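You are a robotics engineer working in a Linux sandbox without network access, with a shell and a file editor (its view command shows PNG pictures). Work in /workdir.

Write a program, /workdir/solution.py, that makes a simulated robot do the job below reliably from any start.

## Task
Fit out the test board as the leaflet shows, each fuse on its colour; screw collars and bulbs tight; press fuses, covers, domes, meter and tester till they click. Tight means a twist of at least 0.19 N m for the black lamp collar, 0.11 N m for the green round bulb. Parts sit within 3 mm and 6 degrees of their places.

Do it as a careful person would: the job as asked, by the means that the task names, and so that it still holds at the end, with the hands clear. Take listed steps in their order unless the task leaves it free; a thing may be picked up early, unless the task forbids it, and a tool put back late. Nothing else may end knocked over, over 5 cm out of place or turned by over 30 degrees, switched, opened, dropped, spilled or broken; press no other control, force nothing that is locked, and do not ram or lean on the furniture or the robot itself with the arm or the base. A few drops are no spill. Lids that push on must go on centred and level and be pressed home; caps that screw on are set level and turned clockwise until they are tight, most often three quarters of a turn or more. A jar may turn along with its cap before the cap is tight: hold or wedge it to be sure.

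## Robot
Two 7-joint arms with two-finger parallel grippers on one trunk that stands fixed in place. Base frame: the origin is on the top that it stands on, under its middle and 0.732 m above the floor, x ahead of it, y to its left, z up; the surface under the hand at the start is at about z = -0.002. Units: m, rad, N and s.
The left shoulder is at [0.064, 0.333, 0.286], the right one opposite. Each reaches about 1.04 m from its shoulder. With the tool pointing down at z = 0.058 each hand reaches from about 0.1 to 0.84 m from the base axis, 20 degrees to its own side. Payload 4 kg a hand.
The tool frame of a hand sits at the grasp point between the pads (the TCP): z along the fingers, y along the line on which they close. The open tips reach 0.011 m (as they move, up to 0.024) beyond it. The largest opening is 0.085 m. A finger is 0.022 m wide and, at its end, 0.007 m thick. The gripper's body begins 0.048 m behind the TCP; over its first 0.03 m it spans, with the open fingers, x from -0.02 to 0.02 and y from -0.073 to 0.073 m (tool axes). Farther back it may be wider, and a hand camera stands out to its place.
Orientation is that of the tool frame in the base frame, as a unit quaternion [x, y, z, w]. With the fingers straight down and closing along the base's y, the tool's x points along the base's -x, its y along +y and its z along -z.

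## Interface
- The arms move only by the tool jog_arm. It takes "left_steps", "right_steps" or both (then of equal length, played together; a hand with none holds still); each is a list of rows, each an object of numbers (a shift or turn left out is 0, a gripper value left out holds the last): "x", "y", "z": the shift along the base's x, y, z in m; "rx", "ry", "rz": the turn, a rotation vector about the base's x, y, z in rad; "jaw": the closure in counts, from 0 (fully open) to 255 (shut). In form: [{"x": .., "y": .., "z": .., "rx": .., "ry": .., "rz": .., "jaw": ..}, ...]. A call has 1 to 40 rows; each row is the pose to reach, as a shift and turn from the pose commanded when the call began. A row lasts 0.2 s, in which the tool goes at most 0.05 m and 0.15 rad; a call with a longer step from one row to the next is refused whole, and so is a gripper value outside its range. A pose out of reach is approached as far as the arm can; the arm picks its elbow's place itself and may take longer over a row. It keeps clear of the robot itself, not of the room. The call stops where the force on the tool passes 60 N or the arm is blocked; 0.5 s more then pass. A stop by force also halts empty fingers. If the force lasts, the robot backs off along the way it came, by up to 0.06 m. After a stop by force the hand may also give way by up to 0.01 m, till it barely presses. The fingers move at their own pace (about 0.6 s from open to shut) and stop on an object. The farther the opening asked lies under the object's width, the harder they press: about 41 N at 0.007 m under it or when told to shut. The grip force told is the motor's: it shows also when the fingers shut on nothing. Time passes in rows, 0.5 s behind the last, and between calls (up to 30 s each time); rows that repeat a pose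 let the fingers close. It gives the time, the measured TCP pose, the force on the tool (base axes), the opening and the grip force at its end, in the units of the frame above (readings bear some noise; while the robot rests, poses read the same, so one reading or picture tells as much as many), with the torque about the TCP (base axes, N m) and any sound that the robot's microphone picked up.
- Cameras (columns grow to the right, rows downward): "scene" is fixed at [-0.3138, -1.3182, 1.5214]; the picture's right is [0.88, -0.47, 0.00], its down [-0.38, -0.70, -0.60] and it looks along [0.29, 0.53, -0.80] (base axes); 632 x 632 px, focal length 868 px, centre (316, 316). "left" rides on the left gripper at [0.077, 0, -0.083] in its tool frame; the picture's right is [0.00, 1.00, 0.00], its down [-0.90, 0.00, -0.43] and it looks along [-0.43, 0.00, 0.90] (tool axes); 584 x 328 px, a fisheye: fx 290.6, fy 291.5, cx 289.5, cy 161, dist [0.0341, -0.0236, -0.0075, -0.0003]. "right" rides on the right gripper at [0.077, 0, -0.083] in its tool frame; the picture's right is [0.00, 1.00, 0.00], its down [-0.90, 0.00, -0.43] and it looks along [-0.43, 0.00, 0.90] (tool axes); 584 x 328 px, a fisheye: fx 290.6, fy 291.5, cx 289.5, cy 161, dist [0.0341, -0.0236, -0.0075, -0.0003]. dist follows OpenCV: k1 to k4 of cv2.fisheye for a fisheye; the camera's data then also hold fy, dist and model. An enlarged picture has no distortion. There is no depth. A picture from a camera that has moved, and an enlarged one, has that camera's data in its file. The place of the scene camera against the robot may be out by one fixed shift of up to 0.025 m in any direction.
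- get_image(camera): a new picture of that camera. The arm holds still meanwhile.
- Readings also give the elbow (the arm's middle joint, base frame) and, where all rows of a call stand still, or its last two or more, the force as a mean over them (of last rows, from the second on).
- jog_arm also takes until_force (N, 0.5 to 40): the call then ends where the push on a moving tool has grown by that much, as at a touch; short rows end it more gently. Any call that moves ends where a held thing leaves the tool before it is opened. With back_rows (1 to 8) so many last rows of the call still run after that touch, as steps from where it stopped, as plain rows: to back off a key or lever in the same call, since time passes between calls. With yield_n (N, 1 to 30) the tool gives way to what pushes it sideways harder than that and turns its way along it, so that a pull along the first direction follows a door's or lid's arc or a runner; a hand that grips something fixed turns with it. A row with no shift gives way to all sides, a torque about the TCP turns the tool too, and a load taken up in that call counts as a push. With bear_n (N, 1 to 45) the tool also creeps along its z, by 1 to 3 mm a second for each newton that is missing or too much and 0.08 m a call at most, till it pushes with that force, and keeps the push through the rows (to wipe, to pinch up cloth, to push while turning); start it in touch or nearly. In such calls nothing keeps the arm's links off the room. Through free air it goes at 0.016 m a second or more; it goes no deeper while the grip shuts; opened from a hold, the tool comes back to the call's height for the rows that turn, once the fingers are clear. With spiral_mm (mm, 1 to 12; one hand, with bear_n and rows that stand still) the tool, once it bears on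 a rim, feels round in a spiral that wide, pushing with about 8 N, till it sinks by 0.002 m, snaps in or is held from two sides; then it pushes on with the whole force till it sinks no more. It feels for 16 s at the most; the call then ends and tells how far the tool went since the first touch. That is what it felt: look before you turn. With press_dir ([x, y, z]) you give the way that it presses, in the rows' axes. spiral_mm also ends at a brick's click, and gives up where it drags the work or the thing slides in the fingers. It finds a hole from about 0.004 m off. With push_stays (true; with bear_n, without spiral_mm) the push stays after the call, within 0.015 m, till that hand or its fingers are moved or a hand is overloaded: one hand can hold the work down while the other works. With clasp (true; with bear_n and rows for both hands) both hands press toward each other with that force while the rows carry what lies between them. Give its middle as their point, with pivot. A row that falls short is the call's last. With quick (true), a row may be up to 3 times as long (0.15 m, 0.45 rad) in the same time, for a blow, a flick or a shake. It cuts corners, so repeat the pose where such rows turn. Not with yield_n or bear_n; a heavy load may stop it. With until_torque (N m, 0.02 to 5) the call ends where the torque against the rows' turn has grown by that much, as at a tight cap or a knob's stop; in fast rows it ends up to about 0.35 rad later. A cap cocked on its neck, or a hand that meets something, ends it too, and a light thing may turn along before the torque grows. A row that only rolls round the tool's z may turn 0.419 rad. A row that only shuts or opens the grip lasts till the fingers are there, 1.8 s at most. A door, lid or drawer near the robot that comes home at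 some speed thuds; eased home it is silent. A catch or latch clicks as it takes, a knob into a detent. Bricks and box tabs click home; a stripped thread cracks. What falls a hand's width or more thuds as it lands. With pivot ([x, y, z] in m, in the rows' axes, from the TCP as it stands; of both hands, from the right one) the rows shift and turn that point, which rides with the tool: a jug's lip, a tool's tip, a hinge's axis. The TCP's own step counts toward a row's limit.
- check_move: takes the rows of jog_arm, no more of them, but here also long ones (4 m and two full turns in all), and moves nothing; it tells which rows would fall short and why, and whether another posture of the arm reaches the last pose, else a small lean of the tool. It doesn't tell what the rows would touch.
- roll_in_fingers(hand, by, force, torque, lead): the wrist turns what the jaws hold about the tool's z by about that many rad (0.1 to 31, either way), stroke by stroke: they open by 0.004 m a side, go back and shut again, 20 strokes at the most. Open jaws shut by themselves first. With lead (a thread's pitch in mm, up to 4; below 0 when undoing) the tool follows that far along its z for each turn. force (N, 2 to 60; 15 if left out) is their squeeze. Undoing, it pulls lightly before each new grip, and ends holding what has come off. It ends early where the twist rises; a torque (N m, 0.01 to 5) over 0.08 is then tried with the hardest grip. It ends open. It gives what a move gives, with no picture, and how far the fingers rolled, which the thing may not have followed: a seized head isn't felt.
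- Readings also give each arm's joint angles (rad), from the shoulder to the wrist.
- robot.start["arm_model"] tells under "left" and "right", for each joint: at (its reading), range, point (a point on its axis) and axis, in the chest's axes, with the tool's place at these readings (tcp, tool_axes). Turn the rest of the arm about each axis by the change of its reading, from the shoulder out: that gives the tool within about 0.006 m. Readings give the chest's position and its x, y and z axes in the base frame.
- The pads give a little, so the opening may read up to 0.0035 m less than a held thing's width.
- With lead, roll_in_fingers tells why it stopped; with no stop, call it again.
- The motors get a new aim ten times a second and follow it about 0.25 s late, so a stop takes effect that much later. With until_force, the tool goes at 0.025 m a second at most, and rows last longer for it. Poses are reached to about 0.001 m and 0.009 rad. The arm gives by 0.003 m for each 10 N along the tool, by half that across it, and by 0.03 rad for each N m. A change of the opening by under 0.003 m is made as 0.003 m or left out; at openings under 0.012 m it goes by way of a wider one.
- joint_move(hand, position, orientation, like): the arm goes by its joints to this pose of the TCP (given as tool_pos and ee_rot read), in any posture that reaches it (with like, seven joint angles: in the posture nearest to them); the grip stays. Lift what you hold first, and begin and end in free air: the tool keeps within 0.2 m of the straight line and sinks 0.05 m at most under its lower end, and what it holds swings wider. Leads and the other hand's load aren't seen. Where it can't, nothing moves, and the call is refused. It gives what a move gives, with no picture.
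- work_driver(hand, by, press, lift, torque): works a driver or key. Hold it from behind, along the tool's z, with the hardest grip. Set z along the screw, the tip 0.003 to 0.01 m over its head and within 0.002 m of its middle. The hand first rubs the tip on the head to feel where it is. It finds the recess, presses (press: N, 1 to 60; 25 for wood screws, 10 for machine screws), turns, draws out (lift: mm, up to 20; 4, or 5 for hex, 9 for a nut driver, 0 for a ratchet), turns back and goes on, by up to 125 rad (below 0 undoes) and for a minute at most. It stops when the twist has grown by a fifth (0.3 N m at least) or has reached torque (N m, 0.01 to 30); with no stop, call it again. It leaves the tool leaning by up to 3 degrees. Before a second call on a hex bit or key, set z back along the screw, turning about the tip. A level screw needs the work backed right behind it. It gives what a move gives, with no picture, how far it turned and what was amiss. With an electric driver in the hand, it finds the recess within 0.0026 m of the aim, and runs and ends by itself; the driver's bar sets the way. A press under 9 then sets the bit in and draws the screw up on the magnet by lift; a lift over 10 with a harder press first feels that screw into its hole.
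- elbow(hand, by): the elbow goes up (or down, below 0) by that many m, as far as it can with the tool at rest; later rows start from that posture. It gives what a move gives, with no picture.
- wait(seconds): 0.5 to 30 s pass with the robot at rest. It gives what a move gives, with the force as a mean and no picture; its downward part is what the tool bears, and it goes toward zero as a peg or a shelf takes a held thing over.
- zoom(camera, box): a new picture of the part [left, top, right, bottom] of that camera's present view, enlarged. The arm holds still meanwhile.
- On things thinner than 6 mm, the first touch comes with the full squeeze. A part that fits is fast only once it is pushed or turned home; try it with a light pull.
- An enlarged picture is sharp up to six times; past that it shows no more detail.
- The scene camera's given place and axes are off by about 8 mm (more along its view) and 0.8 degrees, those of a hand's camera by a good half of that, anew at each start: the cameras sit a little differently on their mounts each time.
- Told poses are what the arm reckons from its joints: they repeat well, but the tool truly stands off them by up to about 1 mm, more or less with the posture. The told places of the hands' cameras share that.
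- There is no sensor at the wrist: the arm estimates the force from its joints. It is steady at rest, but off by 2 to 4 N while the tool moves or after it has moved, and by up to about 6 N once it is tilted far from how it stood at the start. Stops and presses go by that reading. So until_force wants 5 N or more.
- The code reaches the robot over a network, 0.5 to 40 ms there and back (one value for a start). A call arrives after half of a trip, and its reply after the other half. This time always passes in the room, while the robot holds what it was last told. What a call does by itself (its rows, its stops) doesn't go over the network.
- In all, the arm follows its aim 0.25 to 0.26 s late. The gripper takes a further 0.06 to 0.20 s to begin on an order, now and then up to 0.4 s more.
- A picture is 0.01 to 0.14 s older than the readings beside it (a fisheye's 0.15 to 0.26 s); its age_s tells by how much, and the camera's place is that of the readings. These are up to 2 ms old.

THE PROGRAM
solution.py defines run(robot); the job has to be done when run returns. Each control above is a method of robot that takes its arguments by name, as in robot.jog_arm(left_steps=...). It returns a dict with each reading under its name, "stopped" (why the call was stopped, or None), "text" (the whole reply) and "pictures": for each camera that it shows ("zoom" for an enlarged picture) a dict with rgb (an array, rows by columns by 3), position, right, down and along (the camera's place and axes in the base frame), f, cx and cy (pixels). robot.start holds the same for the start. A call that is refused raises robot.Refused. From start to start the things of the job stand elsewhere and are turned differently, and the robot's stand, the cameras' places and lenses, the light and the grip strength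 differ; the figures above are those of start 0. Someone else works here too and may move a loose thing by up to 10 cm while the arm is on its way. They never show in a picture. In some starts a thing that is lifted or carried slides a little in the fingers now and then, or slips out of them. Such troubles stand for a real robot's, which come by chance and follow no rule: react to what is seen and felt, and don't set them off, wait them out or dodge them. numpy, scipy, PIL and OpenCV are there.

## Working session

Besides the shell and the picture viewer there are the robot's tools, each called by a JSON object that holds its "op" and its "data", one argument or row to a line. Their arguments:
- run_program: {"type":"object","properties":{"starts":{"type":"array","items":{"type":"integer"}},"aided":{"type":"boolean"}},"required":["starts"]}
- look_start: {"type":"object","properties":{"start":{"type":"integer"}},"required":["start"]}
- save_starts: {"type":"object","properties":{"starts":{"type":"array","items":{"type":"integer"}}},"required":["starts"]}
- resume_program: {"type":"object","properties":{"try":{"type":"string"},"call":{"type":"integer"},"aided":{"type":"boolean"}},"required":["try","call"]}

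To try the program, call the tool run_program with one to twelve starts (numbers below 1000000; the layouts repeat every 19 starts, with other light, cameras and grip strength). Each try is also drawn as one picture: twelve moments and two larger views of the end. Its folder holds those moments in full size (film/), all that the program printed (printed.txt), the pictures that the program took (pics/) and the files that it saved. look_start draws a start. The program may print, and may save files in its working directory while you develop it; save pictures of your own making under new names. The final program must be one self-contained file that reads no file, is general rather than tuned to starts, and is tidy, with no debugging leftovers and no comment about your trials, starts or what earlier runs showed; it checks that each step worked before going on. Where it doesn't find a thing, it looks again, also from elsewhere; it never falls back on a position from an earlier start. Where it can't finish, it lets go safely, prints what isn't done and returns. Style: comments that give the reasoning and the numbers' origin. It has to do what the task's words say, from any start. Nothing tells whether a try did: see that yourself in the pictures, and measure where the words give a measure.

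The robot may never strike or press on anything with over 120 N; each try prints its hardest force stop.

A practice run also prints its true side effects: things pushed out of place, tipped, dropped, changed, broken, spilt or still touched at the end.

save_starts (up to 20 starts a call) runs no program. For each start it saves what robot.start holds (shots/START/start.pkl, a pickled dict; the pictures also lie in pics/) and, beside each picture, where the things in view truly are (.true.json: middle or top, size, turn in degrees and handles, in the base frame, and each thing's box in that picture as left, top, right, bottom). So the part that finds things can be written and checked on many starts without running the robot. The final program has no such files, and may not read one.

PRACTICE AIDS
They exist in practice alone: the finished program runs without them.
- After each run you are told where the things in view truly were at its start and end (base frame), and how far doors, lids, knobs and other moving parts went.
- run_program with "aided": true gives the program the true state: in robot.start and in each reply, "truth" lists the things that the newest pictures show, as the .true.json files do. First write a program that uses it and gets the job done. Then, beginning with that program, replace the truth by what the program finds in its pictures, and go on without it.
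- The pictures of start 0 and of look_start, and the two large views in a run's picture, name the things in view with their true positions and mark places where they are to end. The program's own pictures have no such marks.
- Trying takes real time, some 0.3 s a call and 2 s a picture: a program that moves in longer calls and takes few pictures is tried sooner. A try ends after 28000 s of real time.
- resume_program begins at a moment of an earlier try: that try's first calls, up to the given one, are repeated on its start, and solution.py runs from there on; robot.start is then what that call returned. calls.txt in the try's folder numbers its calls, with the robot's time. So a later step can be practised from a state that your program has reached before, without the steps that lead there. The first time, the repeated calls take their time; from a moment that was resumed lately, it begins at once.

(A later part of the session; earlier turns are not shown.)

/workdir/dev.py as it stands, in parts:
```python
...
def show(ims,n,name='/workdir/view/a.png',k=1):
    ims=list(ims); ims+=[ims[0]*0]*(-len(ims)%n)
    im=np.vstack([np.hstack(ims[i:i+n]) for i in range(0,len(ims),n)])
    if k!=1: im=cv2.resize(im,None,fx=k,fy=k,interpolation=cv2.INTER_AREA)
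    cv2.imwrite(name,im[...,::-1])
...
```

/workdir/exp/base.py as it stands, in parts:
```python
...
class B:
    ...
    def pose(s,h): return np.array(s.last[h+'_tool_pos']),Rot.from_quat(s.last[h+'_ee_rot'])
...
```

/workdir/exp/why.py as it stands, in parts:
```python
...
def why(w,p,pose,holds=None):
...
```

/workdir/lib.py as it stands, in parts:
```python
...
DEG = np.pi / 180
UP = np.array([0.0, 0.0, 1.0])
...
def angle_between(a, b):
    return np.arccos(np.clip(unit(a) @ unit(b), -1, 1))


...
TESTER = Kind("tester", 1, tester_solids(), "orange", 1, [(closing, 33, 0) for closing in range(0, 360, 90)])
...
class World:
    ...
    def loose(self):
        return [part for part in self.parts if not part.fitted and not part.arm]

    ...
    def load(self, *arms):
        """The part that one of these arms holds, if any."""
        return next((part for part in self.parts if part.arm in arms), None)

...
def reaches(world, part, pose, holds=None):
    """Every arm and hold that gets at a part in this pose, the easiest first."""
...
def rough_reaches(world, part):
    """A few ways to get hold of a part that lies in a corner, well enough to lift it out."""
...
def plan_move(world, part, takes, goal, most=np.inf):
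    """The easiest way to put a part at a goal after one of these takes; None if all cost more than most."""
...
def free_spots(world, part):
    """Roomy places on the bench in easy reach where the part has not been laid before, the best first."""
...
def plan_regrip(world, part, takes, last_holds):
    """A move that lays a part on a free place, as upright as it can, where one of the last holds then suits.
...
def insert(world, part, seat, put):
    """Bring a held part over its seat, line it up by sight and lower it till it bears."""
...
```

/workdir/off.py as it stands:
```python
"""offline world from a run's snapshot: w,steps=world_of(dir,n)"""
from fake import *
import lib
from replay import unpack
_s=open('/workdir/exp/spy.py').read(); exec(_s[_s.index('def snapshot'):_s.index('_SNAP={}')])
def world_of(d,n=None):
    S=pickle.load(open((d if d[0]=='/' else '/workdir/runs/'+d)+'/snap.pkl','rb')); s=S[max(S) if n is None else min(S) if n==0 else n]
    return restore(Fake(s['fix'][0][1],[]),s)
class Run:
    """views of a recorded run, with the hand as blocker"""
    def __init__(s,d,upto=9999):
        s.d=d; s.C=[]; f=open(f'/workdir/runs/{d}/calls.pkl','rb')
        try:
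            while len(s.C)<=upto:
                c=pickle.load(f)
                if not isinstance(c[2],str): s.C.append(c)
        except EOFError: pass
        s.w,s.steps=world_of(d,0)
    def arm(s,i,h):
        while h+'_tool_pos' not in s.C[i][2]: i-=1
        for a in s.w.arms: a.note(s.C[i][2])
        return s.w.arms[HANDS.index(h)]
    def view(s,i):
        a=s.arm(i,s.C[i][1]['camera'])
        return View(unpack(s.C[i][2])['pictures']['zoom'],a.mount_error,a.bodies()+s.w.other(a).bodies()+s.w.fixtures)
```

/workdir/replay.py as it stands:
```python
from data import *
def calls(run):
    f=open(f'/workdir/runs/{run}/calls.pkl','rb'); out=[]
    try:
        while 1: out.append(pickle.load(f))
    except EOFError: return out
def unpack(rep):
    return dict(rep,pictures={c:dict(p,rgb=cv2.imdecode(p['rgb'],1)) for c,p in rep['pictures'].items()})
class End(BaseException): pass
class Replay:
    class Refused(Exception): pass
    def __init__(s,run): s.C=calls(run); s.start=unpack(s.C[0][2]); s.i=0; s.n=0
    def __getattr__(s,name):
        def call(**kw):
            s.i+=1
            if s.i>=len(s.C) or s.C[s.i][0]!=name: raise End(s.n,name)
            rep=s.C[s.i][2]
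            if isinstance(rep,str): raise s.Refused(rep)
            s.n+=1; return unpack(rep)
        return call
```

View /workdir/view/a.png

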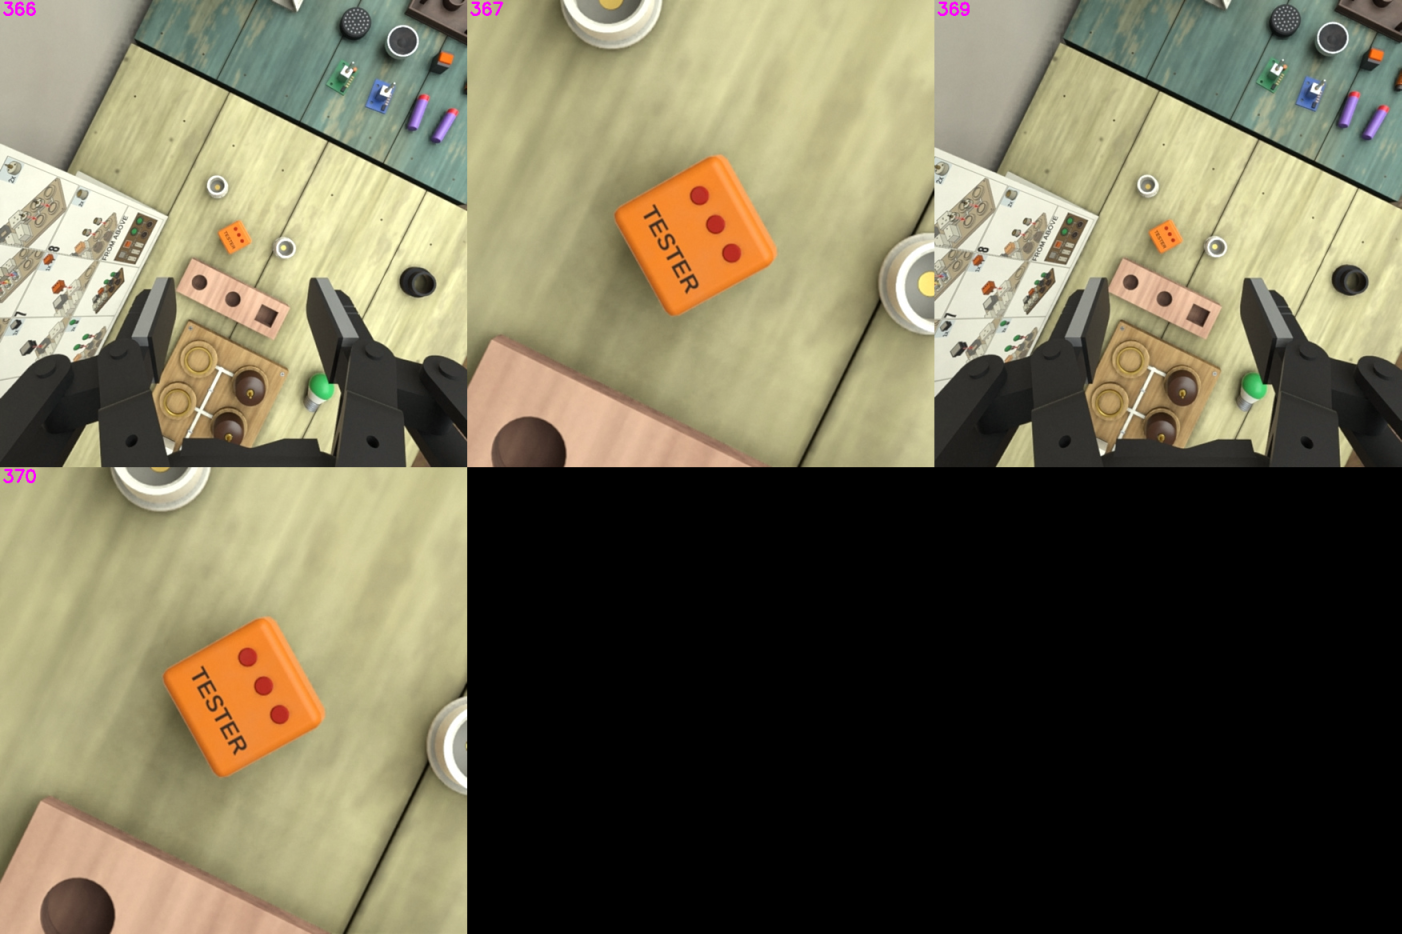

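```bash
cd /workdir && cat > exp/t35.py <<'E'
import sys; sys.path.insert(0,'/workdir'); sys.path.insert(0,'/workdir/exp')
from why import *
S=pickle.load(open('/workdir/runs/032_start174/snap.pkl','rb')); print(sorted(S))
w,steps=world_of('032_start174',342)
p=next(p for p in w.parts if p.kind is TESTER)
print(why(w,p,p.pose))
R=reaches(w,p,p.pose)
def lean(h): return round(angle_between(h.pose[:3,2],-UP)/DEG), h.pose[:3,1].round(1), h.pose[:3,0].round(1)
for r in R: print(r.cost,r.arm.hand,lean(r.hold))
goal=w.board.pose@steps[5][0].pose
print('goal',len(reaches(w,p,goal)),why(w,p,goal,[r.hold for r in R]))
print(plan_move(w,p,R,goal))
print(free_spots(w,p))
print(plan_regrip(w,p,R,reaches(w,p,goal)[:30]))
RR=rough_reaches(w,p); print([(round(r.cost,1),lean(r.hold)) for r in RR])
for q in w.loose(): print(q.kind.name,q.middle,len(reaches(w,q,q.pose)))
E
python3 exp/t35.py
```

```text
[82, 92, 116, 135, 162, 186, 197, 215, 226, 244, 265, 285, 303, 323, 342, 363, 367, 370, 373, 376, 379, 382, 385, 388, 391, 394, 397, 400, 403, 406, 409]
{'l ik': 62, 'r ik': 28, 'r OK': 27, 'r z0 bench': 3, 'r z0 rack': 2, 'r z0 rack+leaflet': 2}
0.3095679226411145 right (9, array([-0., -1.,  0.]), array([ 1. , -0. , -0.2]))
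0.41126701697552387 right (9, array([0., 1., 0.]), array([-1. ,  0. ,  0.2]))
0.5951707193743268 right (0, array([-0., -1.,  0.]), array([ 1., -0., -0.]))
0.6770553791872269 right (0, array([0., 1., 0.]), array([-1.,  0., -0.]))
1.0809334774133326 right (9, array([-0., -1.,  0.]), array([ 1. , -0. ,  0.2]))
1.1337663730044665 right (9, array([0., 1., 0.]), array([-1. ,  0. , -0.2]))
1.4623766603924264 right (0, array([ 1., -0.,  0.]), array([ 0.,  1., -0.]))
1.5703892083506723 right (18, array([-0., -1.,  0.]), array([ 1. , -0. ,  0.3]))
1.5867870367422097 right (18, array([0., 1., 0.]), array([-1. ,  0. , -0.3]))
1.658145768018349 right (9, array([ 1., -0.,  0.]), array([0. , 1. , 0.2]))
2.061980898247717 right (27, array([-0., -1.,  0.]), array([ 0.9, -0. ,  0.5]))
2.1138171156844816 right (27, array([0., 1., 0.]), array([-0.9,  0. , -0.5]))
2.1360753092332065 right (18, array([ 1., -0.,  0.]), array([0. , 1. , 0.3]))
2.6267964545209295 right (18, array([-1.,  0.,  0.]), array([-0. , -1. , -0.3]))
2.7498216589011624 right (36, array([-0., -1.,  0.]), array([ 0.8, -0. ,  0.6]))
2.7527023817099883 right (0, array([-1.,  0.,  0.]), array([-0., -1., -0.]))
2.7719125465154546 right (9, array([-1.,  0.,  0.]), array([-0. , -1. , -0.2]))
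2.774100028713716 right (27, array([ 1., -0.,  0.]), array([0. , 0.9, 0.5]))
2.913652171929737 right (27, array([-1.,  0.,  0.]), array([-0. , -0.9, -0.5]))
3.264837398193679 right (36, array([0., 1., 0.]), array([-0.8,  0. , -0.6]))
3.4792993181430996 right (36, array([ 1., -0.,  0.]), array([0. , 0.8, 0.6]))
3.4831370053927952 right (36, array([-1.,  0.,  0.]), array([-0. , -0.8, -0.6]))
3.5003581424410313 right (45, array([-0., -1.,  0.]), array([ 0.7, -0. ,  0.7]))
4.102062570522964 right (45, array([0., 1., 0.]), array([-0.7,  0. , -0.7]))
4.58154071409911 right (45, array([-1.,  0.,  0.]), array([-0. , -0.7, -0.7]))
4.709778545096077 right (45, array([ 1., -0.,  0.]), array([0. , 0.7, 0.7]))
4.722638534868701 right (54, array([ 1., -0.,  0.]), array([0. , 0.6, 0.8]))
goal 0 {'l ik': 27, 'r z0 fuse cover': 22, 'r ik': 4, 'r jump': 1}
None
[array([ 0.47, -0.23, -0.  ]), array([-0.05, -0.71, -0.  ]), array([-0.06, -0.87, -0.  ]), array([ 0.45, -0.39, -0.  ]), array([ 0.31, -0.18, -0.  ]), array([-0.04, -0.55, -0.  ]), array([ 0.15, -0.17, -0.  ])]
Plan(cost=np.float64(9.023315168103395), take=Reach(cost=np.float64(0.3095679226411145), arm=<lib.Arm object at 0x7f8fd8633250>, hold=Hold(pose=array([[ 0.99, -0.  , -0.16,  0.  ],
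       [-0.  , -1.  ,  0.  , -0.  ],
       [-0.16,  0.  , -0.99,  0.05],
       [ 0.  ,  0.  ,  0.  ,  1.  ]]), width=np.float64(0.045), opening=np.float64(0.055), cost=0), part_pose=array([[-0.62,  0.78,  0.1 ,  0.32],
       [-0.77, -0.63,  0.12, -0.99],
       [ 0.16, -0.  ,  0.99, -0.  ],
       [ 0.  ,  0.  ,  0.  ,  1.  ]]), joints=array([-1.19,  1.19,  0.  ,  0.44,  0.  ,  1.51, -1.06])), put=Reach(cost=np.float64(0.028943186005549668), arm=<lib.Arm object at 0x7f8fd8633250>, hold=Hold(pose=array([[ 0.99, -0.  , -0.16,  0.  ],
       [-0.  , -1.  ,  0.  , -0.  ],
       [-0.16,  0.  , -0.99,  0.05],
       [ 0.  ,  0.  ,  0.  ,  1.  ]]), width=np.float64(0.045), opening=np.float64(0.055), cost=0), part_pose=array([[ 0.99,  0.  , -0.16,  0.47],
       [ 0.  ,  1.  ,  0.  , -0.23],
       [ 0.16,  0.  ,  0.99, -0.  ],
       [ 0.  ,  0.  ,  0.  ,  1.  ]]), joints=array([ 0.24,  0.5 ,  0.  ,  1.9 ,  0.  ,  0.74, -0.24])))
[(np.float64(0.5), (7, array([ 0., -1., -0.]), array([ 1. ,  0. , -0.1]))), (np.float64(0.5), (9, array([ 0., -1., -0.]), array([ 1. ,  0. , -0.1]))), (np.float64(0.5), (7, array([ 0., -1., -0.]), array([ 1. ,  0. , -0.1]))), (np.float64(0.5), (7, array([ 0., -1., -0.]), array([ 1. ,  0. , -0.1]))), (np.float64(0.6), (7, array([-0., -1.,  0.]), array([ 1. , -0. , -0.1]))), (np.float64(0.6), (6, array([ 0., -1., -0.]), array([ 1. ,  0. , -0.1]))), (np.float64(0.6), (9, array([-0., -1., -0.]), array([ 1. , -0. , -0.2]))), (np.float64(0.6), (6, array([ 0., -1.,  0.]), array([ 1. ,  0. , -0.1]))), (np.float64(0.6), (9, array([-0., -1., -0.]), array([ 1. , -0. , -0.2]))), (np.float64(0.6), (8, array([ 0., -1., -0.]), array([ 1. ,  0. , -0.1]))), (np.float64(0.6), (8, array([ 0., -1.,  0.]), array([ 1. ,  0. , -0.1]))), (np.float64(0.6), (9, array([ 0.,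 -1., -0.]), array([ 1. ,  0. , -0.2]))), (np.float64(0.6), (9, array([ 0.,  1., -0.]), array([-1. ,  0. ,  0.2]))), (np.float64(0.7), (9, array([-0., -1., -0.]), array([ 1. , -0. , -0.2]))), (np.float64(0.7), (7, array([ 0., -1., -0.]), array([ 1. ,  0. , -0.1]))), (np.float64(0.7), (6, array([0., 1., 0.]), array([-1. ,  0. ,  0.1]))), (np.float64(0.7), (7, array([-0., -1., -0.]), array([ 1. , -0. , -0.1]))), (np.float64(0.7), (7, array([ 0., -1., -0.]), array([ 1. ,  0. , -0.1]))), (np.float64(0.7), (7, array([ 0., -1., -0.]), array([ 1. ,  0. , -0.1]))), (np.float64(0.7), (6, array([0., 1., 0.]), array([-1. ,  0. ,  0.1]))), (np.float64(0.7), (9, array([-0.,  1.,  0.]), array([-1. , -0. ,  0.2]))), (np.float64(0.7), (7, array([-0., -1., -0.]), array([ 1. , -0. , -0.1]))), (np.float64(0.7), (7, array([ 0., -1., -0.]), array([ 1. ,  0. , -0.1]))), (np.float64(0.7), (10, array([-0.,  1.,  0.]), array([-1. , -0. ,  0.2]))), (np.float64(0.7), (7, array([ 0., -1.,  0.]), array([ 1. ,  0. , -0.1]))), (np.float64(0.7), (11, array([ 0., -1., -0.]), array([ 1. ,  0. , -0.2]))), (np.float64(0.7), (7, array([ 0., -1.,  0.]), array([ 1. ,  0. , -0.1]))), (np.float64(0.7), (10, array([-0., -1., -0.]), array([ 1. , -0. , -0.2]))), (np.float64(0.8), (10, array([ 0., -1., -0.]), array([ 1. ,  0. , -0.2]))), (np.float64(0.8), (10, array([ 0., -1., -0.]), array([ 1. ,  0. , -0.2]))), (np.float64(0.8), (11, array([-0., -1., -0.]), array([ 1. , -0. , -0.2]))), (np.float64(0.8), (7, array([-0.,  1.,  0.]), array([-1. , -0. ,  0.1]))), (np.float64(0.8), (7, array([-0., -1., -0.]), array([ 1. , -0. , -0.1]))), (np.float64(0.8), (9, array([-0., -1., -0.]), array([ 1. , -0. , -0.2]))), (np.float64(0.8), (8, array([ 0., -1.,  0.]), array([ 1. ,  0. , -0.1]))), (np.float64(0.8), (1, array([ 0.,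 -1., -0.]), array([ 1.,  0., -0.]))), (np.float64(0.8), (3, array([-0., -1.,  0.]), array([ 1., -0., -0.]))), (np.float64(0.8), (11, array([ 0., -1., -0.]), array([ 1. ,  0. , -0.2]))), (np.float64(0.8), (8, array([-0., -1., -0.]), array([ 1. , -0. , -0.1]))), (np.float64(0.8), (8, array([-0.,  1.,  0.]), array([-1. , -0. ,  0.1]))), (np.float64(0.8), (2, array([ 0., -1., -0.]), array([ 1.,  0., -0.]))), (np.float64(0.8), (9, array([ 0., -1., -0.]), array([ 1. ,  0. , -0.2]))), (np.float64(0.8), (10, array([ 0., -1., -0.]), array([ 1. ,  0. , -0.2]))), (np.float64(0.8), (8, array([-0.,  1.,  0.]), array([-1. , -0. ,  0.1]))), (np.float64(0.8), (2, array([ 0., -1.,  0.]), array([ 1.,  0., -0.]))), (np.float64(0.8), (10, array([0., 1., 0.]), array([-1. ,  0. ,  0.2]))), (np.float64(0.8), (10, array([0., 1., 0.]), array([-1. ,  0. ,  0.2]))), (np.float64(0.8), (10, array([-0.,  1.,  0.]), array([-1. , -0. ,  0.2]))), (np.float64(0.8), (7, array([0., 1., 0.]), array([-1. ,  0. ,  0.1]))), (np.float64(0.8), (2, array([-0., -1.,  0.]), array([ 1., -0., -0.]))), (np.float64(0.8), (9, array([-0., -1., -0.]), array([ 1. , -0. , -0.2]))), (np.float64(0.8), (9, array([-0.,  1.,  0.]), array([-1. , -0. ,  0.2]))), (np.float64(0.8), (11, array([-0., -1., -0.]), array([ 1. , -0. , -0.2]))), (np.float64(0.8), (11, array([-0., -1., -0.]), array([ 1. , -0. , -0.2]))), (np.float64(0.8), (10, array([-0., -1., -0.]), array([ 1. ,  0. , -0.2]))), (np.float64(0.8), (2, array([-0., -1.,  0.]), array([ 1., -0., -0.]))), (np.float64(0.8), (3, array([ 0.,  1., -0.]), array([-1.,  0.,  0.]))), (np.float64(0.8), (11, array([ 0., -1., -0.]), array([ 1. ,  0. , -0.2]))), (np.float64(0.8), (3, array([ 0.,  1., -0.]), array([-1.,  0.,  0.]))), (np.float64(0.8), (11, array([-0., -1., -0.]), array([ 1.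 , -0. , -0.2]))), (np.float64(0.8), (3, array([ 0.,  1., -0.]), array([-1.,  0.,  0.]))), (np.float64(0.8), (3, array([-0.,  1.,  0.]), array([-1., -0.,  0.]))), (np.float64(0.8), (10, array([-0.,  1.,  0.]), array([-1. , -0. ,  0.2]))), (np.float64(0.8), (10, array([-0.,  1.,  0.]), array([-1. , -0. ,  0.2]))), (np.float64(0.8), (10, array([-0.,  1.,  0.]), array([-1. , -0. ,  0.2]))), (np.float64(0.9), (2, array([ 0., -1., -0.]), array([ 1.,  0., -0.]))), (np.float64(0.9), (3, array([-0.,  1.,  0.]), array([-1., -0.,  0.]))), (np.float64(0.9), (11, array([-0.,  1.,  0.]), array([-1. , -0. ,  0.2]))), (np.float64(0.9), (7, array([-0.,  1., -0.]), array([-1. , -0. ,  0.1]))), (np.float64(0.9), (2, array([-0.,  1.,  0.]), array([-1., -0.,  0.]))), (np.float64(0.9), (11, array([-0.,  1.,  0.]), array([-1. , -0. ,  0.2]))), (np.float64(0.9), (9, array([ 0.,  1., -0.]), array([-1. ,  0. ,  0.2]))), (np.float64(0.9), (10, array([-0.,  1.,  0.]), array([-1. , -0. ,  0.2]))), (np.float64(0.9), (12, array([-0., -1., -0.]), array([ 1. , -0. , -0.2]))), (np.float64(0.9), (8, array([-0.,  1.,  0.]), array([-1. , -0. ,  0.1]))), (np.float64(0.9), (11, array([0., 1., 0.]), array([-1. ,  0. ,  0.2]))), (np.float64(0.9), (2, array([-0., -1.,  0.]), array([ 1., -0., -0.]))), (np.float64(0.9), (1, array([ 0.,  1., -0.]), array([-1.,  0.,  0.]))), (np.float64(0.9), (11, array([-0.,  1.,  0.]), array([-1. , -0. ,  0.2]))), (np.float64(0.9), (3, array([0., 1., 0.]), array([-1.,  0.,  0.]))), (np.float64(0.9), (0, array([ 0., -1., -0.]), array([ 1.,  0., -0.]))), (np.float64(0.9), (2, array([ 0.,  1., -0.]), array([-1.,  0.,  0.]))), (np.float64(0.9), (2, array([ 0., -1.,  0.]), array([ 1.,  0., -0.]))), (np.float64(0.9), (2, array([0., 1., 0.]), array([-1.,  0.,  0.]))), (np.float64(0.9),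 (2, array([-0.,  1., -0.]), array([-1., -0.,  0.]))), (np.float64(0.9), (9, array([-0.,  1.,  0.]), array([-1. , -0. ,  0.1]))), (np.float64(0.9), (11, array([0., 1., 0.]), array([-1. ,  0. ,  0.2]))), (np.float64(0.9), (3, array([-0.,  1.,  0.]), array([-1., -0.,  0.]))), (np.float64(0.9), (11, array([0., 1., 0.]), array([-1. ,  0. ,  0.2]))), (np.float64(0.9), (3, array([-0., -1., -0.]), array([ 1., -0., -0.]))), (np.float64(0.9), (2, array([-0.,  1., -0.]), array([-1., -0.,  0.]))), (np.float64(0.9), (11, array([ 0., -1., -0.]), array([ 1. ,  0. , -0.2]))), (np.float64(0.9), (9, array([-0.,  1.,  0.]), array([-1. , -0. ,  0.1]))), (np.float64(0.9), (9, array([0., 1., 0.]), array([-1. ,  0. ,  0.1]))), (np.float64(0.9), (3, array([-0.,  1., -0.]), array([-1., -0.,  0.]))), (np.float64(0.9), (3, array([ 0., -1.,  0.]), array([ 1.,  0., -0.]))), (np.float64(0.9), (2, array([ 0., -1., -0.]), array([ 1.,  0., -0.]))), (np.float64(0.9), (1, array([ 0.,  1., -0.]), array([-1.,  0.,  0.]))), (np.float64(1.0), (1, array([0., 1., 0.]), array([-1.,  0.,  0.]))), (np.float64(1.0), (7, array([ 0., -1.,  0.]), array([ 1. ,  0. , -0.1]))), (np.float64(1.0), (1, array([ 0., -1.,  0.]), array([1., 0., 0.]))), (np.float64(1.0), (10, array([0., 1., 0.]), array([-1. ,  0. ,  0.2]))), (np.float64(1.0), (11, array([ 0.,  1., -0.]), array([-1. ,  0. ,  0.2]))), (np.float64(1.0), (11, array([-0.,  1.,  0.]), array([-1. , -0. ,  0.2]))), (np.float64(1.0), (2, array([-0.,  1., -0.]), array([-1., -0.,  0.]))), (np.float64(1.0), (3, array([-0., -1., -0.]), array([ 1., -0., -0.]))), (np.float64(1.0), (2, array([-0., -1.,  0.]), array([ 1., -0., -0.]))), (np.float64(1.0), (2, array([ 0., -1., -0.]), array([1., 0., 0.]))), (np.float64(1.0), (8, array([ 0.,  1., -0.]), array([-1. ,  0. ,  0.1]))),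 (np.float64(1.0), (1, array([-0., -1., -0.]), array([ 1., -0.,  0.]))), (np.float64(1.0), (3, array([0., 1., 0.]), array([-1.,  0.,  0.]))), (np.float64(1.0), (2, array([-0., -1., -0.]), array([ 1., -0., -0.]))), (np.float64(1.0), (10, array([-0., -1.,  0.]), array([ 1. , -0. , -0.2]))), (np.float64(1.0), (2, array([0., 1., 0.]), array([-1.,  0.,  0.]))), (np.float64(1.0), (1, array([-0.,  1.,  0.]), array([-1., -0., -0.]))), (np.float64(1.0), (1, array([-0., -1., -0.]), array([ 1., -0.,  0.]))), (np.float64(1.0), (11, array([ 0., -1.,  0.]), array([ 1. ,  0. , -0.2]))), (np.float64(1.0), (11, array([ 0.,  1., -0.]), array([-1. ,  0. ,  0.2]))), (np.float64(1.0), (3, array([-0., -1., -0.]), array([ 1., -0., -0.]))), (np.float64(1.0), (9, array([ 0.,  1., -0.]), array([-1. ,  0. ,  0.2]))), (np.float64(1.0), (1, array([-0.,  1.,  0.]), array([-1., -0., -0.]))), (np.float64(1.0), (2, array([ 0., -1., -0.]), array([1., 0., 0.]))), (np.float64(1.0), (3, array([ 0., -1., -0.]), array([1., 0., 0.]))), (np.float64(1.0), (2, array([ 0., -1., -0.]), array([1., 0., 0.]))), (np.float64(1.0), (2, array([-0., -1., -0.]), array([ 1., -0.,  0.]))), (np.float64(1.0), (1, array([0., 1., 0.]), array([-1.,  0.,  0.]))), (np.float64(1.0), (1, array([-0.,  1., -0.]), array([-1., -0.,  0.]))), (np.float64(1.1), (2, array([-0.,  1.,  0.]), array([-1., -0.,  0.]))), (np.float64(1.1), (7, array([ 0.,  1., -0.]), array([-1. ,  0. ,  0.1]))), (np.float64(1.1), (3, array([-0., -1.,  0.]), array([ 1., -0.,  0.]))), (np.float64(1.1), (3, array([ 0., -1.,  0.]), array([1., 0., 0.]))), (np.float64(1.1), (9, array([-0.,  1., -0.]), array([-1. , -0. ,  0.1]))), (np.float64(1.1), (2, array([ 0., -1.,  0.]), array([1., 0., 0.]))), (np.float64(1.1), (12, array([ 0.,  1., -0.]), array([-1. ,  0. ,  0.2]))),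 (np.float64(1.1), (2, array([ 0., -1.,  0.]), array([ 1.,  0., -0.]))), (np.float64(1.1), (2, array([ 0., -1.,  0.]), array([1., 0., 0.]))), (np.float64(1.1), (2, array([0., 1., 0.]), array([-1.,  0.,  0.]))), (np.float64(1.1), (8, array([ 0., -1.,  0.]), array([ 1. ,  0. , -0.1]))), (np.float64(1.1), (2, array([ 0.,  1., -0.]), array([-1.,  0.,  0.]))), (np.float64(1.1), (1, array([ 0.,  1., -0.]), array([-1.,  0., -0.]))), (np.float64(1.1), (2, array([ 0., -1., -0.]), array([1., 0., 0.]))), (np.float64(1.1), (2, array([-0.,  1.,  0.]), array([-1., -0., -0.]))), (np.float64(1.1), (2, array([-0., -1., -0.]), array([ 1., -0.,  0.]))), (np.float64(1.1), (7, array([-0., -1.,  0.]), array([ 1. , -0. , -0.1]))), (np.float64(1.1), (3, array([ 0., -1.,  0.]), array([1., 0., 0.]))), (np.float64(1.1), (3, array([-0.,  1.,  0.]), array([-1., -0.,  0.]))), (np.float64(1.1), (2, array([-0., -1., -0.]), array([ 1., -0.,  0.]))), (np.float64(1.1), (1, array([ 0., -1.,  0.]), array([1., 0., 0.]))), (np.float64(1.1), (1, array([ 0., -1.,  0.]), array([1., 0., 0.]))), (np.float64(1.1), (3, array([ 0.,  1., -0.]), array([-1.,  0.,  0.]))), (np.float64(1.1), (2, array([-0., -1., -0.]), array([ 1., -0., -0.]))), (np.float64(1.1), (3, array([-0., -1., -0.]), array([ 1., -0.,  0.]))), (np.float64(1.1), (2, array([-0.,  1.,  0.]), array([-1., -0., -0.]))), (np.float64(1< truncated 78322 characters >1.,  0., -0.]), array([ 0. , -0.8, -0.6]))), (np.float64(4.1), (47, array([ 0., -1.,  0.]), array([0.7, 0. , 0.7]))), (np.float64(4.1), (46, array([-0., -1., -0.]), array([ 0.7, -0. ,  0.7]))), (np.float64(4.1), (38, array([-0.,  1., -0.]), array([-0.8, -0. , -0.6]))), (np.float64(4.1), (47, array([-0., -1., -0.]), array([ 0.7, -0. ,  0.7]))), (np.float64(4.1), (44, array([-0., -1., -0.]), array([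 0.7, -0. ,  0.7]))), (np.float64(4.1), (37, array([-0.,  1., -0.]), array([-0.8, -0. , -0.6]))), (np.float64(4.1), (47, array([ 0., -1., -0.]), array([0.7, 0. , 0.7]))), (np.float64(4.2), (47, array([ 0., -1., -0.]), array([ 0.7, -0. ,  0.7]))), (np.float64(4.2), (43, array([0., 1., 0.]), array([-0.7,  0. , -0.7]))), (np.float64(4.2), (43, array([ 1., -0., -0.]), array([0. , 0.7, 0.7]))), (np.float64(4.2), (38, array([1., 0., 0.]), array([-0. ,  0.8,  0.6]))), (np.float64(4.2), (45, array([ 1., -0., -0.]), array([0. , 0.7, 0.7]))), (np.float64(4.2), (45, array([-0., -1., -0.]), array([ 0.7, -0. ,  0.7]))), (np.float64(4.2), (42, array([ 1.,  0., -0.]), array([0. , 0.7, 0.7]))), (np.float64(4.2), (47, array([ 1., -0., -0.]), array([0. , 0.7, 0.7]))), (np.float64(4.2), (46, array([ 0., -1.,  0.]), array([0.7, 0. , 0.7]))), (np.float64(4.2), (45, array([-0., -1., -0.]), array([ 0.7, -0. ,  0.7]))), (np.float64(4.2), (43, array([-1., -0.,  0.]), array([-0. , -0.7, -0.7]))), (np.float64(4.2), (42, array([-1.,  0.,  0.]), array([-0. , -0.7, -0.7]))), (np.float64(4.2), (46, array([-0., -1., -0.]), array([ 0.7, -0. ,  0.7]))), (np.float64(4.2), (8, array([-1.,  0., -0.]), array([-0. , -1. ,  0.1]))), (np.float64(4.2), (43, array([0., 1., 0.]), array([-0.7,  0. , -0.7]))), (np.float64(4.2), (37, array([1., 0., 0.]), array([-0. ,  0.8,  0.6]))), (np.float64(4.2), (37, array([ 1., -0.,  0.]), array([-0. ,  0.8,  0.6]))), (np.float64(4.2), (37, array([-1., -0., -0.]), array([ 0. , -0.8, -0.6]))), (np.float64(4.2), (44, array([ 1., -0., -0.]), array([0. , 0.7, 0.7]))), (np.float64(4.2), (46, array([ 0., -1., -0.]), array([ 0.7, -0. ,  0.7]))), (np.float64(4.3), (46, array([-0., -1., -0.]), array([ 0.7, -0. ,  0.7]))), (np.float64(4.3), (47, array([-0., -1., -0.]), array([ 0.7, -0. ,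  0.7]))), (np.float64(4.3), (45, array([0., 1., 0.]), array([-0.7,  0. , -0.7]))), (np.float64(4.3), (45, array([ 1., -0., -0.]), array([0. , 0.7, 0.7]))), (np.float64(4.3), (44, array([0., 1., 0.]), array([-0.7,  0. , -0.7]))), (np.float64(4.3), (43, array([-0.,  1.,  0.]), array([-0.7, -0. , -0.7]))), (np.float64(4.3), (46, array([-0., -1., -0.]), array([ 0.7, -0. ,  0.7]))), (np.float64(4.3), (48, array([-0., -1., -0.]), array([ 0.7, -0. ,  0.7]))), (np.float64(4.3), (47, array([-0., -1., -0.]), array([ 0.7, -0. ,  0.7]))), (np.float64(4.3), (43, array([ 0.,  1., -0.]), array([-0.7, -0. , -0.7]))), (np.float64(4.3), (37, array([ 1., -0.,  0.]), array([-0. ,  0.8,  0.6]))), (np.float64(4.3), (38, array([1., 0., 0.]), array([-0. ,  0.8,  0.6]))), (np.float64(4.3), (44, array([-1.,  0.,  0.]), array([-0. , -0.7, -0.7]))), (np.float64(4.3), (38, array([1., 0., 0.]), array([-0. ,  0.8,  0.6]))), (np.float64(4.3), (44, array([ 0.,  1., -0.]), array([-0.7,  0. , -0.7]))), (np.float64(4.3), (44, array([0., 1., 0.]), array([-0.7,  0. , -0.7]))), (np.float64(4.3), (38, array([-1., -0., -0.]), array([ 0. , -0.8, -0.6]))), (np.float64(4.3), (44, array([ 0.,  1., -0.]), array([-0.7, -0. , -0.7]))), (np.float64(4.4), (47, array([-0., -1., -0.]), array([ 0.7, -0. ,  0.7]))), (np.float64(4.4), (45, array([ 1., -0., -0.]), array([0. , 0.7, 0.7]))), (np.float64(4.4), (42, array([-0.,  1., -0.]), array([-0.7, -0. , -0.7]))), (np.float64(4.4), (42, array([-1.,  0., -0.]), array([-0. , -0.7, -0.7]))), (np.float64(4.4), (46, array([ 0., -1.,  0.]), array([0.7, 0. , 0.7]))), (np.float64(4.4), (44, array([-1.,  0.,  0.]), array([-0. , -0.7, -0.7]))), (np.float64(4.4), (45, array([ 1., -0., -0.]), array([0. , 0.7, 0.7]))), (np.float64(4.4), (47, array([ 0.,  1., -0.]), array([-0.7,  0. , -0.7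]))), (np.float64(4.4), (43, array([0., 1., 0.]), array([-0.7,  0. , -0.7]))), (np.float64(4.4), (44, array([ 0.,  1., -0.]), array([-0.7,  0. , -0.7]))), (np.float64(4.4), (46, array([ 1.,  0., -0.]), array([-0. ,  0.7,  0.7]))), (np.float64(4.4), (44, array([-1., -0.,  0.]), array([-0. , -0.7, -0.7]))), (np.float64(4.4), (44, array([-1.,  0.,  0.]), array([-0. , -0.7, -0.7]))), (np.float64(4.5), (53, array([ 1., -0., -0.]), array([0. , 0.6, 0.8]))), (np.float64(4.5), (45, array([-1.,  0.,  0.]), array([-0. , -0.7, -0.7]))), (np.float64(4.5), (47, array([ 0.,  1., -0.]), array([-0.7,  0. , -0.7]))), (np.float64(4.5), (43, array([-0.,  1., -0.]), array([-0.7, -0. , -0.7]))), (np.float64(4.5), (44, array([ 1., -0.,  0.]), array([0. , 0.7, 0.7]))), (np.float64(4.5), (48, array([ 1.,  0., -0.]), array([-0. ,  0.7,  0.7]))), (np.float64(4.5), (42, array([-1.,  0.,  0.]), array([-0. , -0.7, -0.7]))), (np.float64(4.5), (46, array([ 1.,  0., -0.]), array([-0. ,  0.7,  0.7]))), (np.float64(4.5), (44, array([-1., -0.,  0.]), array([ 0. , -0.7, -0.7]))), (np.float64(4.5), (53, array([ 1.,  0., -0.]), array([0. , 0.6, 0.8]))), (np.float64(4.5), (47, array([ 1., -0.,  0.]), array([0. , 0.7, 0.7]))), (np.float64(4.5), (43, array([ 1., -0., -0.]), array([0. , 0.7, 0.7]))), (np.float64(4.5), (42, array([ 1., -0.,  0.]), array([-0. ,  0.7,  0.7]))), (np.float64(4.5), (47, array([ 1., -0.,  0.]), array([0. , 0.7, 0.7]))), (np.float64(4.5), (47, array([ 1.,  0., -0.]), array([0. , 0.7, 0.7]))), (np.float64(4.5), (43, array([ 1.,  0., -0.]), array([-0. ,  0.7,  0.7]))), (np.float64(4.5), (53, array([ 1.,  0., -0.]), array([0. , 0.6, 0.8]))), (np.float64(4.5), (47, array([ 1., -0., -0.]), array([0. , 0.7, 0.7]))), (np.float64(4.5), (44, array([ 0.,  1., -0.]), array([-0.7, -0. , -0.7]))), (np.float64(4.5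), (48, array([ 1., -0., -0.]), array([0. , 0.7, 0.7]))), (np.float64(4.5), (43, array([-1., -0., -0.]), array([ 0. , -0.7, -0.7]))), (np.float64(4.5), (43, array([1., 0., 0.]), array([-0. ,  0.7,  0.7]))), (np.float64(4.5), (48, array([ 1.,  0., -0.]), array([-0. ,  0.7,  0.7]))), (np.float64(4.5), (46, array([ 1., -0.,  0.]), array([0. , 0.7, 0.7]))), (np.float64(4.6), (46, array([0., 1., 0.]), array([-0.7,  0. , -0.7]))), (np.float64(4.6), (43, array([-1.,  0., -0.]), array([-0. , -0.7, -0.7]))), (np.float64(4.6), (46, array([-1.,  0.,  0.]), array([-0. , -0.7, -0.7]))), (np.float64(4.6), (45, array([-1.,  0.,  0.]), array([-0. , -0.7, -0.7]))), (np.float64(4.6), (45, array([-1.,  0.,  0.]), array([-0. , -0.7, -0.7]))), (np.float64(4.6), (45, array([-1., -0.,  0.]), array([-0. , -0.7, -0.7]))), (np.float64(4.6), (45, array([ 1., -0.,  0.]), array([0. , 0.7, 0.7]))), (np.float64(4.6), (44, array([ 1., -0., -0.]), array([0. , 0.7, 0.7]))), (np.float64(4.6), (47, array([ 1., -0.,  0.]), array([0. , 0.7, 0.7]))), (np.float64(4.6), (48, array([1., 0., 0.]), array([-0. ,  0.7,  0.7]))), (np.float64(4.6), (55, array([ 1.,  0., -0.]), array([0. , 0.6, 0.8]))), (np.float64(4.6), (42, array([-1.,  0., -0.]), array([-0. , -0.7, -0.7]))), (np.float64(4.6), (52, array([ 1., -0., -0.]), array([0. , 0.6, 0.8]))), (np.float64(4.7), (44, array([ 1., -0.,  0.]), array([-0. ,  0.7,  0.7]))), (np.float64(4.7), (47, array([0., 1., 0.]), array([-0.7,  0. , -0.7]))), (np.float64(4.7), (44, array([ 1., -0.,  0.]), array([0. , 0.7, 0.7]))), (np.float64(4.7), (43, array([-1.,  0., -0.]), array([-0. , -0.7, -0.7]))), (np.float64(4.7), (43, array([ 1., -0.,  0.]), array([0. , 0.7, 0.7]))), (np.float64(4.7), (45, array([1., 0., 0.]), array([-0. ,  0.7,  0.7]))), (np.float64(4.7), (43, array([ 1.,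 -0., -0.]), array([0. , 0.7, 0.7]))), (np.float64(4.7), (46, array([-1.,  0.,  0.]), array([-0. , -0.7, -0.7]))), (np.float64(4.7), (46, array([ 1.,  0., -0.]), array([0. , 0.7, 0.7]))), (np.float64(4.7), (46, array([ 1., -0., -0.]), array([0. , 0.7, 0.7]))), (np.float64(4.7), (51, array([ 1., -0., -0.]), array([0. , 0.6, 0.8]))), (np.float64(4.7), (52, array([ 1.,  0., -0.]), array([0. , 0.6, 0.8]))), (np.float64(4.7), (44, array([-1.,  0.,  0.]), array([-0. , -0.7, -0.7]))), (np.float64(4.7), (44, array([-1.,  0.,  0.]), array([-0. , -0.7, -0.7]))), (np.float64(4.7), (45, array([ 1.,  0., -0.]), array([-0. ,  0.7,  0.7]))), (np.float64(4.7), (54, array([ 1., -0., -0.]), array([0. , 0.6, 0.8]))), (np.float64(4.8), (44, array([-1., -0., -0.]), array([ 0. , -0.7, -0.7]))), (np.float64(4.8), (46, array([-1.,  0.,  0.]), array([-0. , -0.7, -0.7]))), (np.float64(4.8), (55, array([ 1.,  0., -0.]), array([-0. ,  0.6,  0.8]))), (np.float64(4.8), (48, array([1., 0., 0.]), array([-0. ,  0.7,  0.7]))), (np.float64(4.8), (43, array([1., 0., 0.]), array([-0. ,  0.7,  0.7]))), (np.float64(4.8), (52, array([ 1., -0.,  0.]), array([0. , 0.6, 0.8]))), (np.float64(4.8), (56, array([ 1.,  0., -0.]), array([0. , 0.6, 0.8]))), (np.float64(4.8), (46, array([ 1., -0.,  0.]), array([-0. ,  0.7,  0.7]))), (np.float64(4.8), (45, array([-1.,  0.,  0.]), array([-0. , -0.7, -0.7]))), (np.float64(4.8), (44, array([-1.,  0., -0.]), array([-0. , -0.7, -0.7]))), (np.float64(4.8), (45, array([-1., -0., -0.]), array([ 0. , -0.7, -0.7]))), (np.float64(4.8), (47, array([1., 0., 0.]), array([-0. ,  0.7,  0.7]))), (np.float64(4.8), (54, array([ 1.,  0., -0.]), array([0. , 0.6, 0.8]))), (np.float64(4.8), (46, array([ 1., -0.,  0.]), array([-0. ,  0.7,  0.7]))), (np.float64(4.9), (45, array([ 1., -0.,  0.]),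 array([-0. ,  0.7,  0.7]))), (np.float64(4.9), (43, array([ 1., -0.,  0.]), array([-0. ,  0.7,  0.7]))), (np.float64(4.9), (53, array([ 1., -0., -0.]), array([0. , 0.6, 0.8]))), (np.float64(4.9), (43, array([-1., -0., -0.]), array([ 0. , -0.7, -0.7]))), (np.float64(4.9), (47, array([ 1.,  0., -0.]), array([0. , 0.7, 0.7]))), (np.float64(4.9), (46, array([-1., -0., -0.]), array([ 0. , -0.7, -0.7]))), (np.float64(4.9), (51, array([1., 0., 0.]), array([-0. ,  0.6,  0.8]))), (np.float64(4.9), (46, array([ 1., -0., -0.]), array([0. , 0.7, 0.7]))), (np.float64(4.9), (56, array([ 1.,  0., -0.]), array([0. , 0.6, 0.8]))), (np.float64(4.9), (45, array([-1., -0., -0.]), array([ 0. , -0.7, -0.7]))), (np.float64(4.9), (42, array([1., 0., 0.]), array([-0. ,  0.7,  0.7]))), (np.float64(4.9), (45, array([ 1., -0., -0.]), array([0. , 0.7, 0.7]))), (np.float64(4.9), (43, array([ 1., -0.,  0.]), array([0. , 0.7, 0.7]))), (np.float64(4.9), (46, array([ 1.,  0., -0.]), array([-0. ,  0.7,  0.7]))), (np.float64(4.9), (46, array([-1., -0.,  0.]), array([ 0. , -0.7, -0.7]))), (np.float64(4.9), (52, array([ 1., -0.,  0.]), array([0. , 0.6, 0.8]))), (np.float64(4.9), (55, array([ 1., -0., -0.]), array([0. , 0.6, 0.8]))), (np.float64(4.9), (52, array([ 1., -0., -0.]), array([0. , 0.6, 0.8]))), (np.float64(4.9), (44, array([-1., -0., -0.]), array([ 0. , -0.7, -0.7]))), (np.float64(4.9), (45, array([-1., -0., -0.]), array([ 0. , -0.7, -0.7]))), (np.float64(4.9), (44, array([1., 0., 0.]), array([-0. ,  0.7,  0.7]))), (np.float64(4.9), (54, array([ 1.,  0., -0.]), array([-0. ,  0.6,  0.8]))), (np.float64(4.9), (55, array([ 1.,  0., -0.]), array([-0. ,  0.6,  0.8]))), (np.float64(4.9), (53, array([ 1., -0., -0.]), array([0. , 0.6, 0.8]))), (np.float64(5.0), (51, array([ 1., -0.,  0.]), array([0. , 0.6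, 0.8]))), (np.float64(5.0), (45, array([-1., -0., -0.]), array([ 0. , -0.7, -0.7]))), (np.float64(5.0), (42, array([ 1., -0.,  0.]), array([-0. ,  0.7,  0.7]))), (np.float64(5.0), (51, array([1., 0., 0.]), array([-0. ,  0.6,  0.8]))), (np.float64(5.0), (53, array([ 1., -0.,  0.]), array([0. , 0.6, 0.8]))), (np.float64(5.0), (47, array([ 1., -0., -0.]), array([0. , 0.7, 0.7]))), (np.float64(5.0), (57, array([ 1.,  0., -0.]), array([0. , 0.5, 0.8]))), (np.float64(5.0), (47, array([ 1.,  0., -0.]), array([0. , 0.7, 0.7]))), (np.float64(5.0), (54, array([ 1., -0., -0.]), array([0. , 0.6, 0.8]))), (np.float64(5.0), (51, array([1., 0., 0.]), array([-0. ,  0.6,  0.8]))), (np.float64(5.1), (52, array([1., 0., 0.]), array([-0. ,  0.6,  0.8]))), (np.float64(5.1), (51, array([ 1., -0.,  0.]), array([-0. ,  0.6,  0.8]))), (np.float64(5.1), (46, array([-1.,  0., -0.]), array([ 0. , -0.7, -0.7]))), (np.float64(5.1), (44, array([ 1., -0.,  0.]), array([0. , 0.7, 0.7]))), (np.float64(5.1), (55, array([ 1.,  0., -0.]), array([-0. ,  0.6,  0.8]))), (np.float64(5.1), (44, array([-1.,  0., -0.]), array([ 0. , -0.7, -0.7]))), (np.float64(5.1), (52, array([ 1., -0.,  0.]), array([-0. ,  0.6,  0.8]))), (np.float64(5.1), (46, array([-1.,  0., -0.]), array([ 0. , -0.7, -0.7]))), (np.float64(5.1), (47, array([ 1.,  0., -0.]), array([-0. ,  0.7,  0.7]))), (np.float64(5.2), (52, array([1., 0., 0.]), array([-0. ,  0.6,  0.8]))), (np.float64(5.2), (57, array([ 1., -0., -0.]), array([0. , 0.6, 0.8]))), (np.float64(5.2), (56, array([1., 0., 0.]), array([-0. ,  0.6,  0.8]))), (np.float64(5.2), (55, array([ 1., -0.,  0.]), array([0. , 0.6, 0.8]))), (np.float64(5.2), (52, array([1., 0., 0.]), array([-0. ,  0.6,  0.8]))), (np.float64(5.3), (46, array([1., 0., 0.]), array([-0. ,  0.7,  0.7]))), (np.float64(5.3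), (44, array([1., 0., 0.]), array([-0. ,  0.7,  0.7]))), (np.float64(5.3), (56, array([ 1., -0.,  0.]), array([-0. ,  0.6,  0.8]))), (np.float64(5.3), (52, array([1., 0., 0.]), array([-0. ,  0.6,  0.8]))), (np.float64(5.3), (56, array([1., 0., 0.]), array([-0. ,  0.6,  0.8]))), (np.float64(5.3), (52, array([ 1., -0.,  0.]), array([-0. ,  0.6,  0.8]))), (np.float64(5.3), (55, array([1., 0., 0.]), array([-0. ,  0.6,  0.8]))), (np.float64(5.4), (62, array([ 1.,  0., -0.]), array([0. , 0.5, 0.9]))), (np.float64(5.4), (55, array([ 1., -0.,  0.]), array([-0. ,  0.6,  0.8]))), (np.float64(5.4), (54, array([ 1., -0.,  0.]), array([-0. ,  0.6,  0.8]))), (np.float64(5.4), (43, array([1., 0., 0.]), array([-0. ,  0.7,  0.7]))), (np.float64(5.4), (61, array([ 1., -0., -0.]), array([0. , 0.5, 0.9]))), (np.float64(5.4), (45, array([1., 0., 0.]), array([-0. ,  0.7,  0.7]))), (np.float64(5.4), (56, array([1., 0., 0.]), array([-0. ,  0.6,  0.8]))), (np.float64(5.4), (44, array([1., 0., 0.]), array([-0. ,  0.7,  0.7]))), (np.float64(5.4), (44, array([1., 0., 0.]), array([-0. ,  0.7,  0.7]))), (np.float64(5.5), (62, array([ 1., -0., -0.]), array([0. , 0.5, 0.9]))), (np.float64(5.5), (54, array([ 1., -0.,  0.]), array([-0. ,  0.6,  0.8]))), (np.float64(5.5), (55, array([ 1., -0.,  0.]), array([-0. ,  0.6,  0.8]))), (np.float64(5.5), (55, array([1., 0., 0.]), array([-0. ,  0.6,  0.8]))), (np.float64(5.5), (56, array([ 1., -0.,  0.]), array([-0. ,  0.6,  0.8]))), (np.float64(5.6), (61, array([ 1., -0., -0.]), array([0. , 0.5, 0.9]))), (np.float64(5.6), (60, array([ 1., -0.,  0.]), array([-0. ,  0.5,  0.9]))), (np.float64(5.7), (61, array([1., 0., 0.]), array([-0. ,  0.5,  0.9])))]
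meter [ 0.55 -0.47  0.01] 34
tester [ 0.32 -0.99  0.02] 27
bulb [ 0.07 -0.78  0.02] 15
lamp collar [-0.03 -1.03  0.01] 14
lamp holder [ 0.39 -1.06  0.01] 7
lamp holder [ 0.23 -1.    0.01] 13
lamp collar [ 0.08 -0.92  0.01] 14
fuse cover [ 0.31 -0.57  0.05] 0
bulb [ 0.41 -0.75  0.02] 14
```

```bash
cd /workdir; for d in runs/032* runs/026* runs/021*; do grep -B4 "^FOUND.*True" $d/log.txt | awk -v d=${d#runs/} '/zoom/{z=$1} /identify/{s=$0} /^FOUND.*True/{print d,z,$0}' | cut -c1-100; done; cat src/10_shape.py | sed -n '/^class Body/,$p'
```

```text
032_start171 #63 FOUND bulb [ 261.06 -573.19   31.68] 33 True
032_start172 #312 FOUND switch dome [343.61 144.04  30.28] 76 True
032_start172 #345 FOUND switch dome [335.27 192.29  29.67] 96 True
032_start172 #353 FOUND switch dome [327.7  195.79  23.9 ] 91 True
032_start172 #357 FOUND switch dome [329.59 195.65  24.32] 90 True
032_start172 #371 FOUND switch dome [429.62 156.68  59.08] 95 True
032_start173 #61 FOUND bulb [ 195.04 -173.48   19.22] 98 True
032_start174 #68 FOUND fuse cover [ 314.61 -565.08   48.3 ] 128 True
032_start176 #64 FOUND meter [ 329.94 -215.4    43.21] 75 True
032_start179 #58 FOUND tester [ 270.29 -508.07   15.96] 54 True
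032_start180 #65 FOUND switch dome [369.1   23.31  64.58] 95 True
032_start182 #319 FOUND meter [468.26  -5.92  13.95] 32 True
026_start152 #62 FOUND bulb [ 259.06 -573.61   27.24] 32 True
026_start160 #57 FOUND tester [ 270.79 -505.56   25.5 ] 50 True
026_start164 #56 FOUND bulb [ 454.99 -306.22   20.71] 102 True
021_start133 #68 FOUND bulb [ 262.99 -565.61   28.93] 9 True
021_start135 #58 FOUND bulb [ 194.37 -174.76   19.7 ] 97 True
021_start142 #459 FOUND lamp collar [ 378.39 -175.68   32.99] 1 True
021_start142 #507 FOUND lamp collar [ 378.56 -176.94   34.08] 0 True
021_start149 #56 FOUND bulb [ 305.99 -291.83   24.63] 92 True
class Body:
    """A shape at a pose in the base frame."""

    def __init__(self, shape, pose):
        self.shape, self.pose = shape, pose

    @property
    def middle(self):
        return carry(self.pose, (self.shape.low + self.shape.high) / 2)

    def distance(self, points, limit):
        return self.shape.distance(carry(inverse(self.pose), points), limit)

    def hides(self, points, eye):
        own = inverse(self.pose)
        return self.shape.hides(carry(own, points), carry(own, eye))
```

```bash
cd /workdir && cat > exp/t36.py <<'E'
import sys; sys.path.insert(0,'/workdir')
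from replay import *
ims=[]
for r,ns in [('032_start174',[68]),('032_start172',[312,345,353,371]),('032_start176',[64]),('032_start180',[65]),('032_start182',[319])]:
    C=[c for c in calls(r) if not isinstance(c[2],str)]
    for i in ns:
        im=unpack(C[i][2])['pictures']['zoom']['rgb'].copy(); cv2.putText(im,r[-3:]+' '+str(i),(3,18),0,.7,(255,0,255),2); ims.append(im)
show(ims,4,k=.7)
E
python3 exp/t36.py
```

```text
(no output)
```

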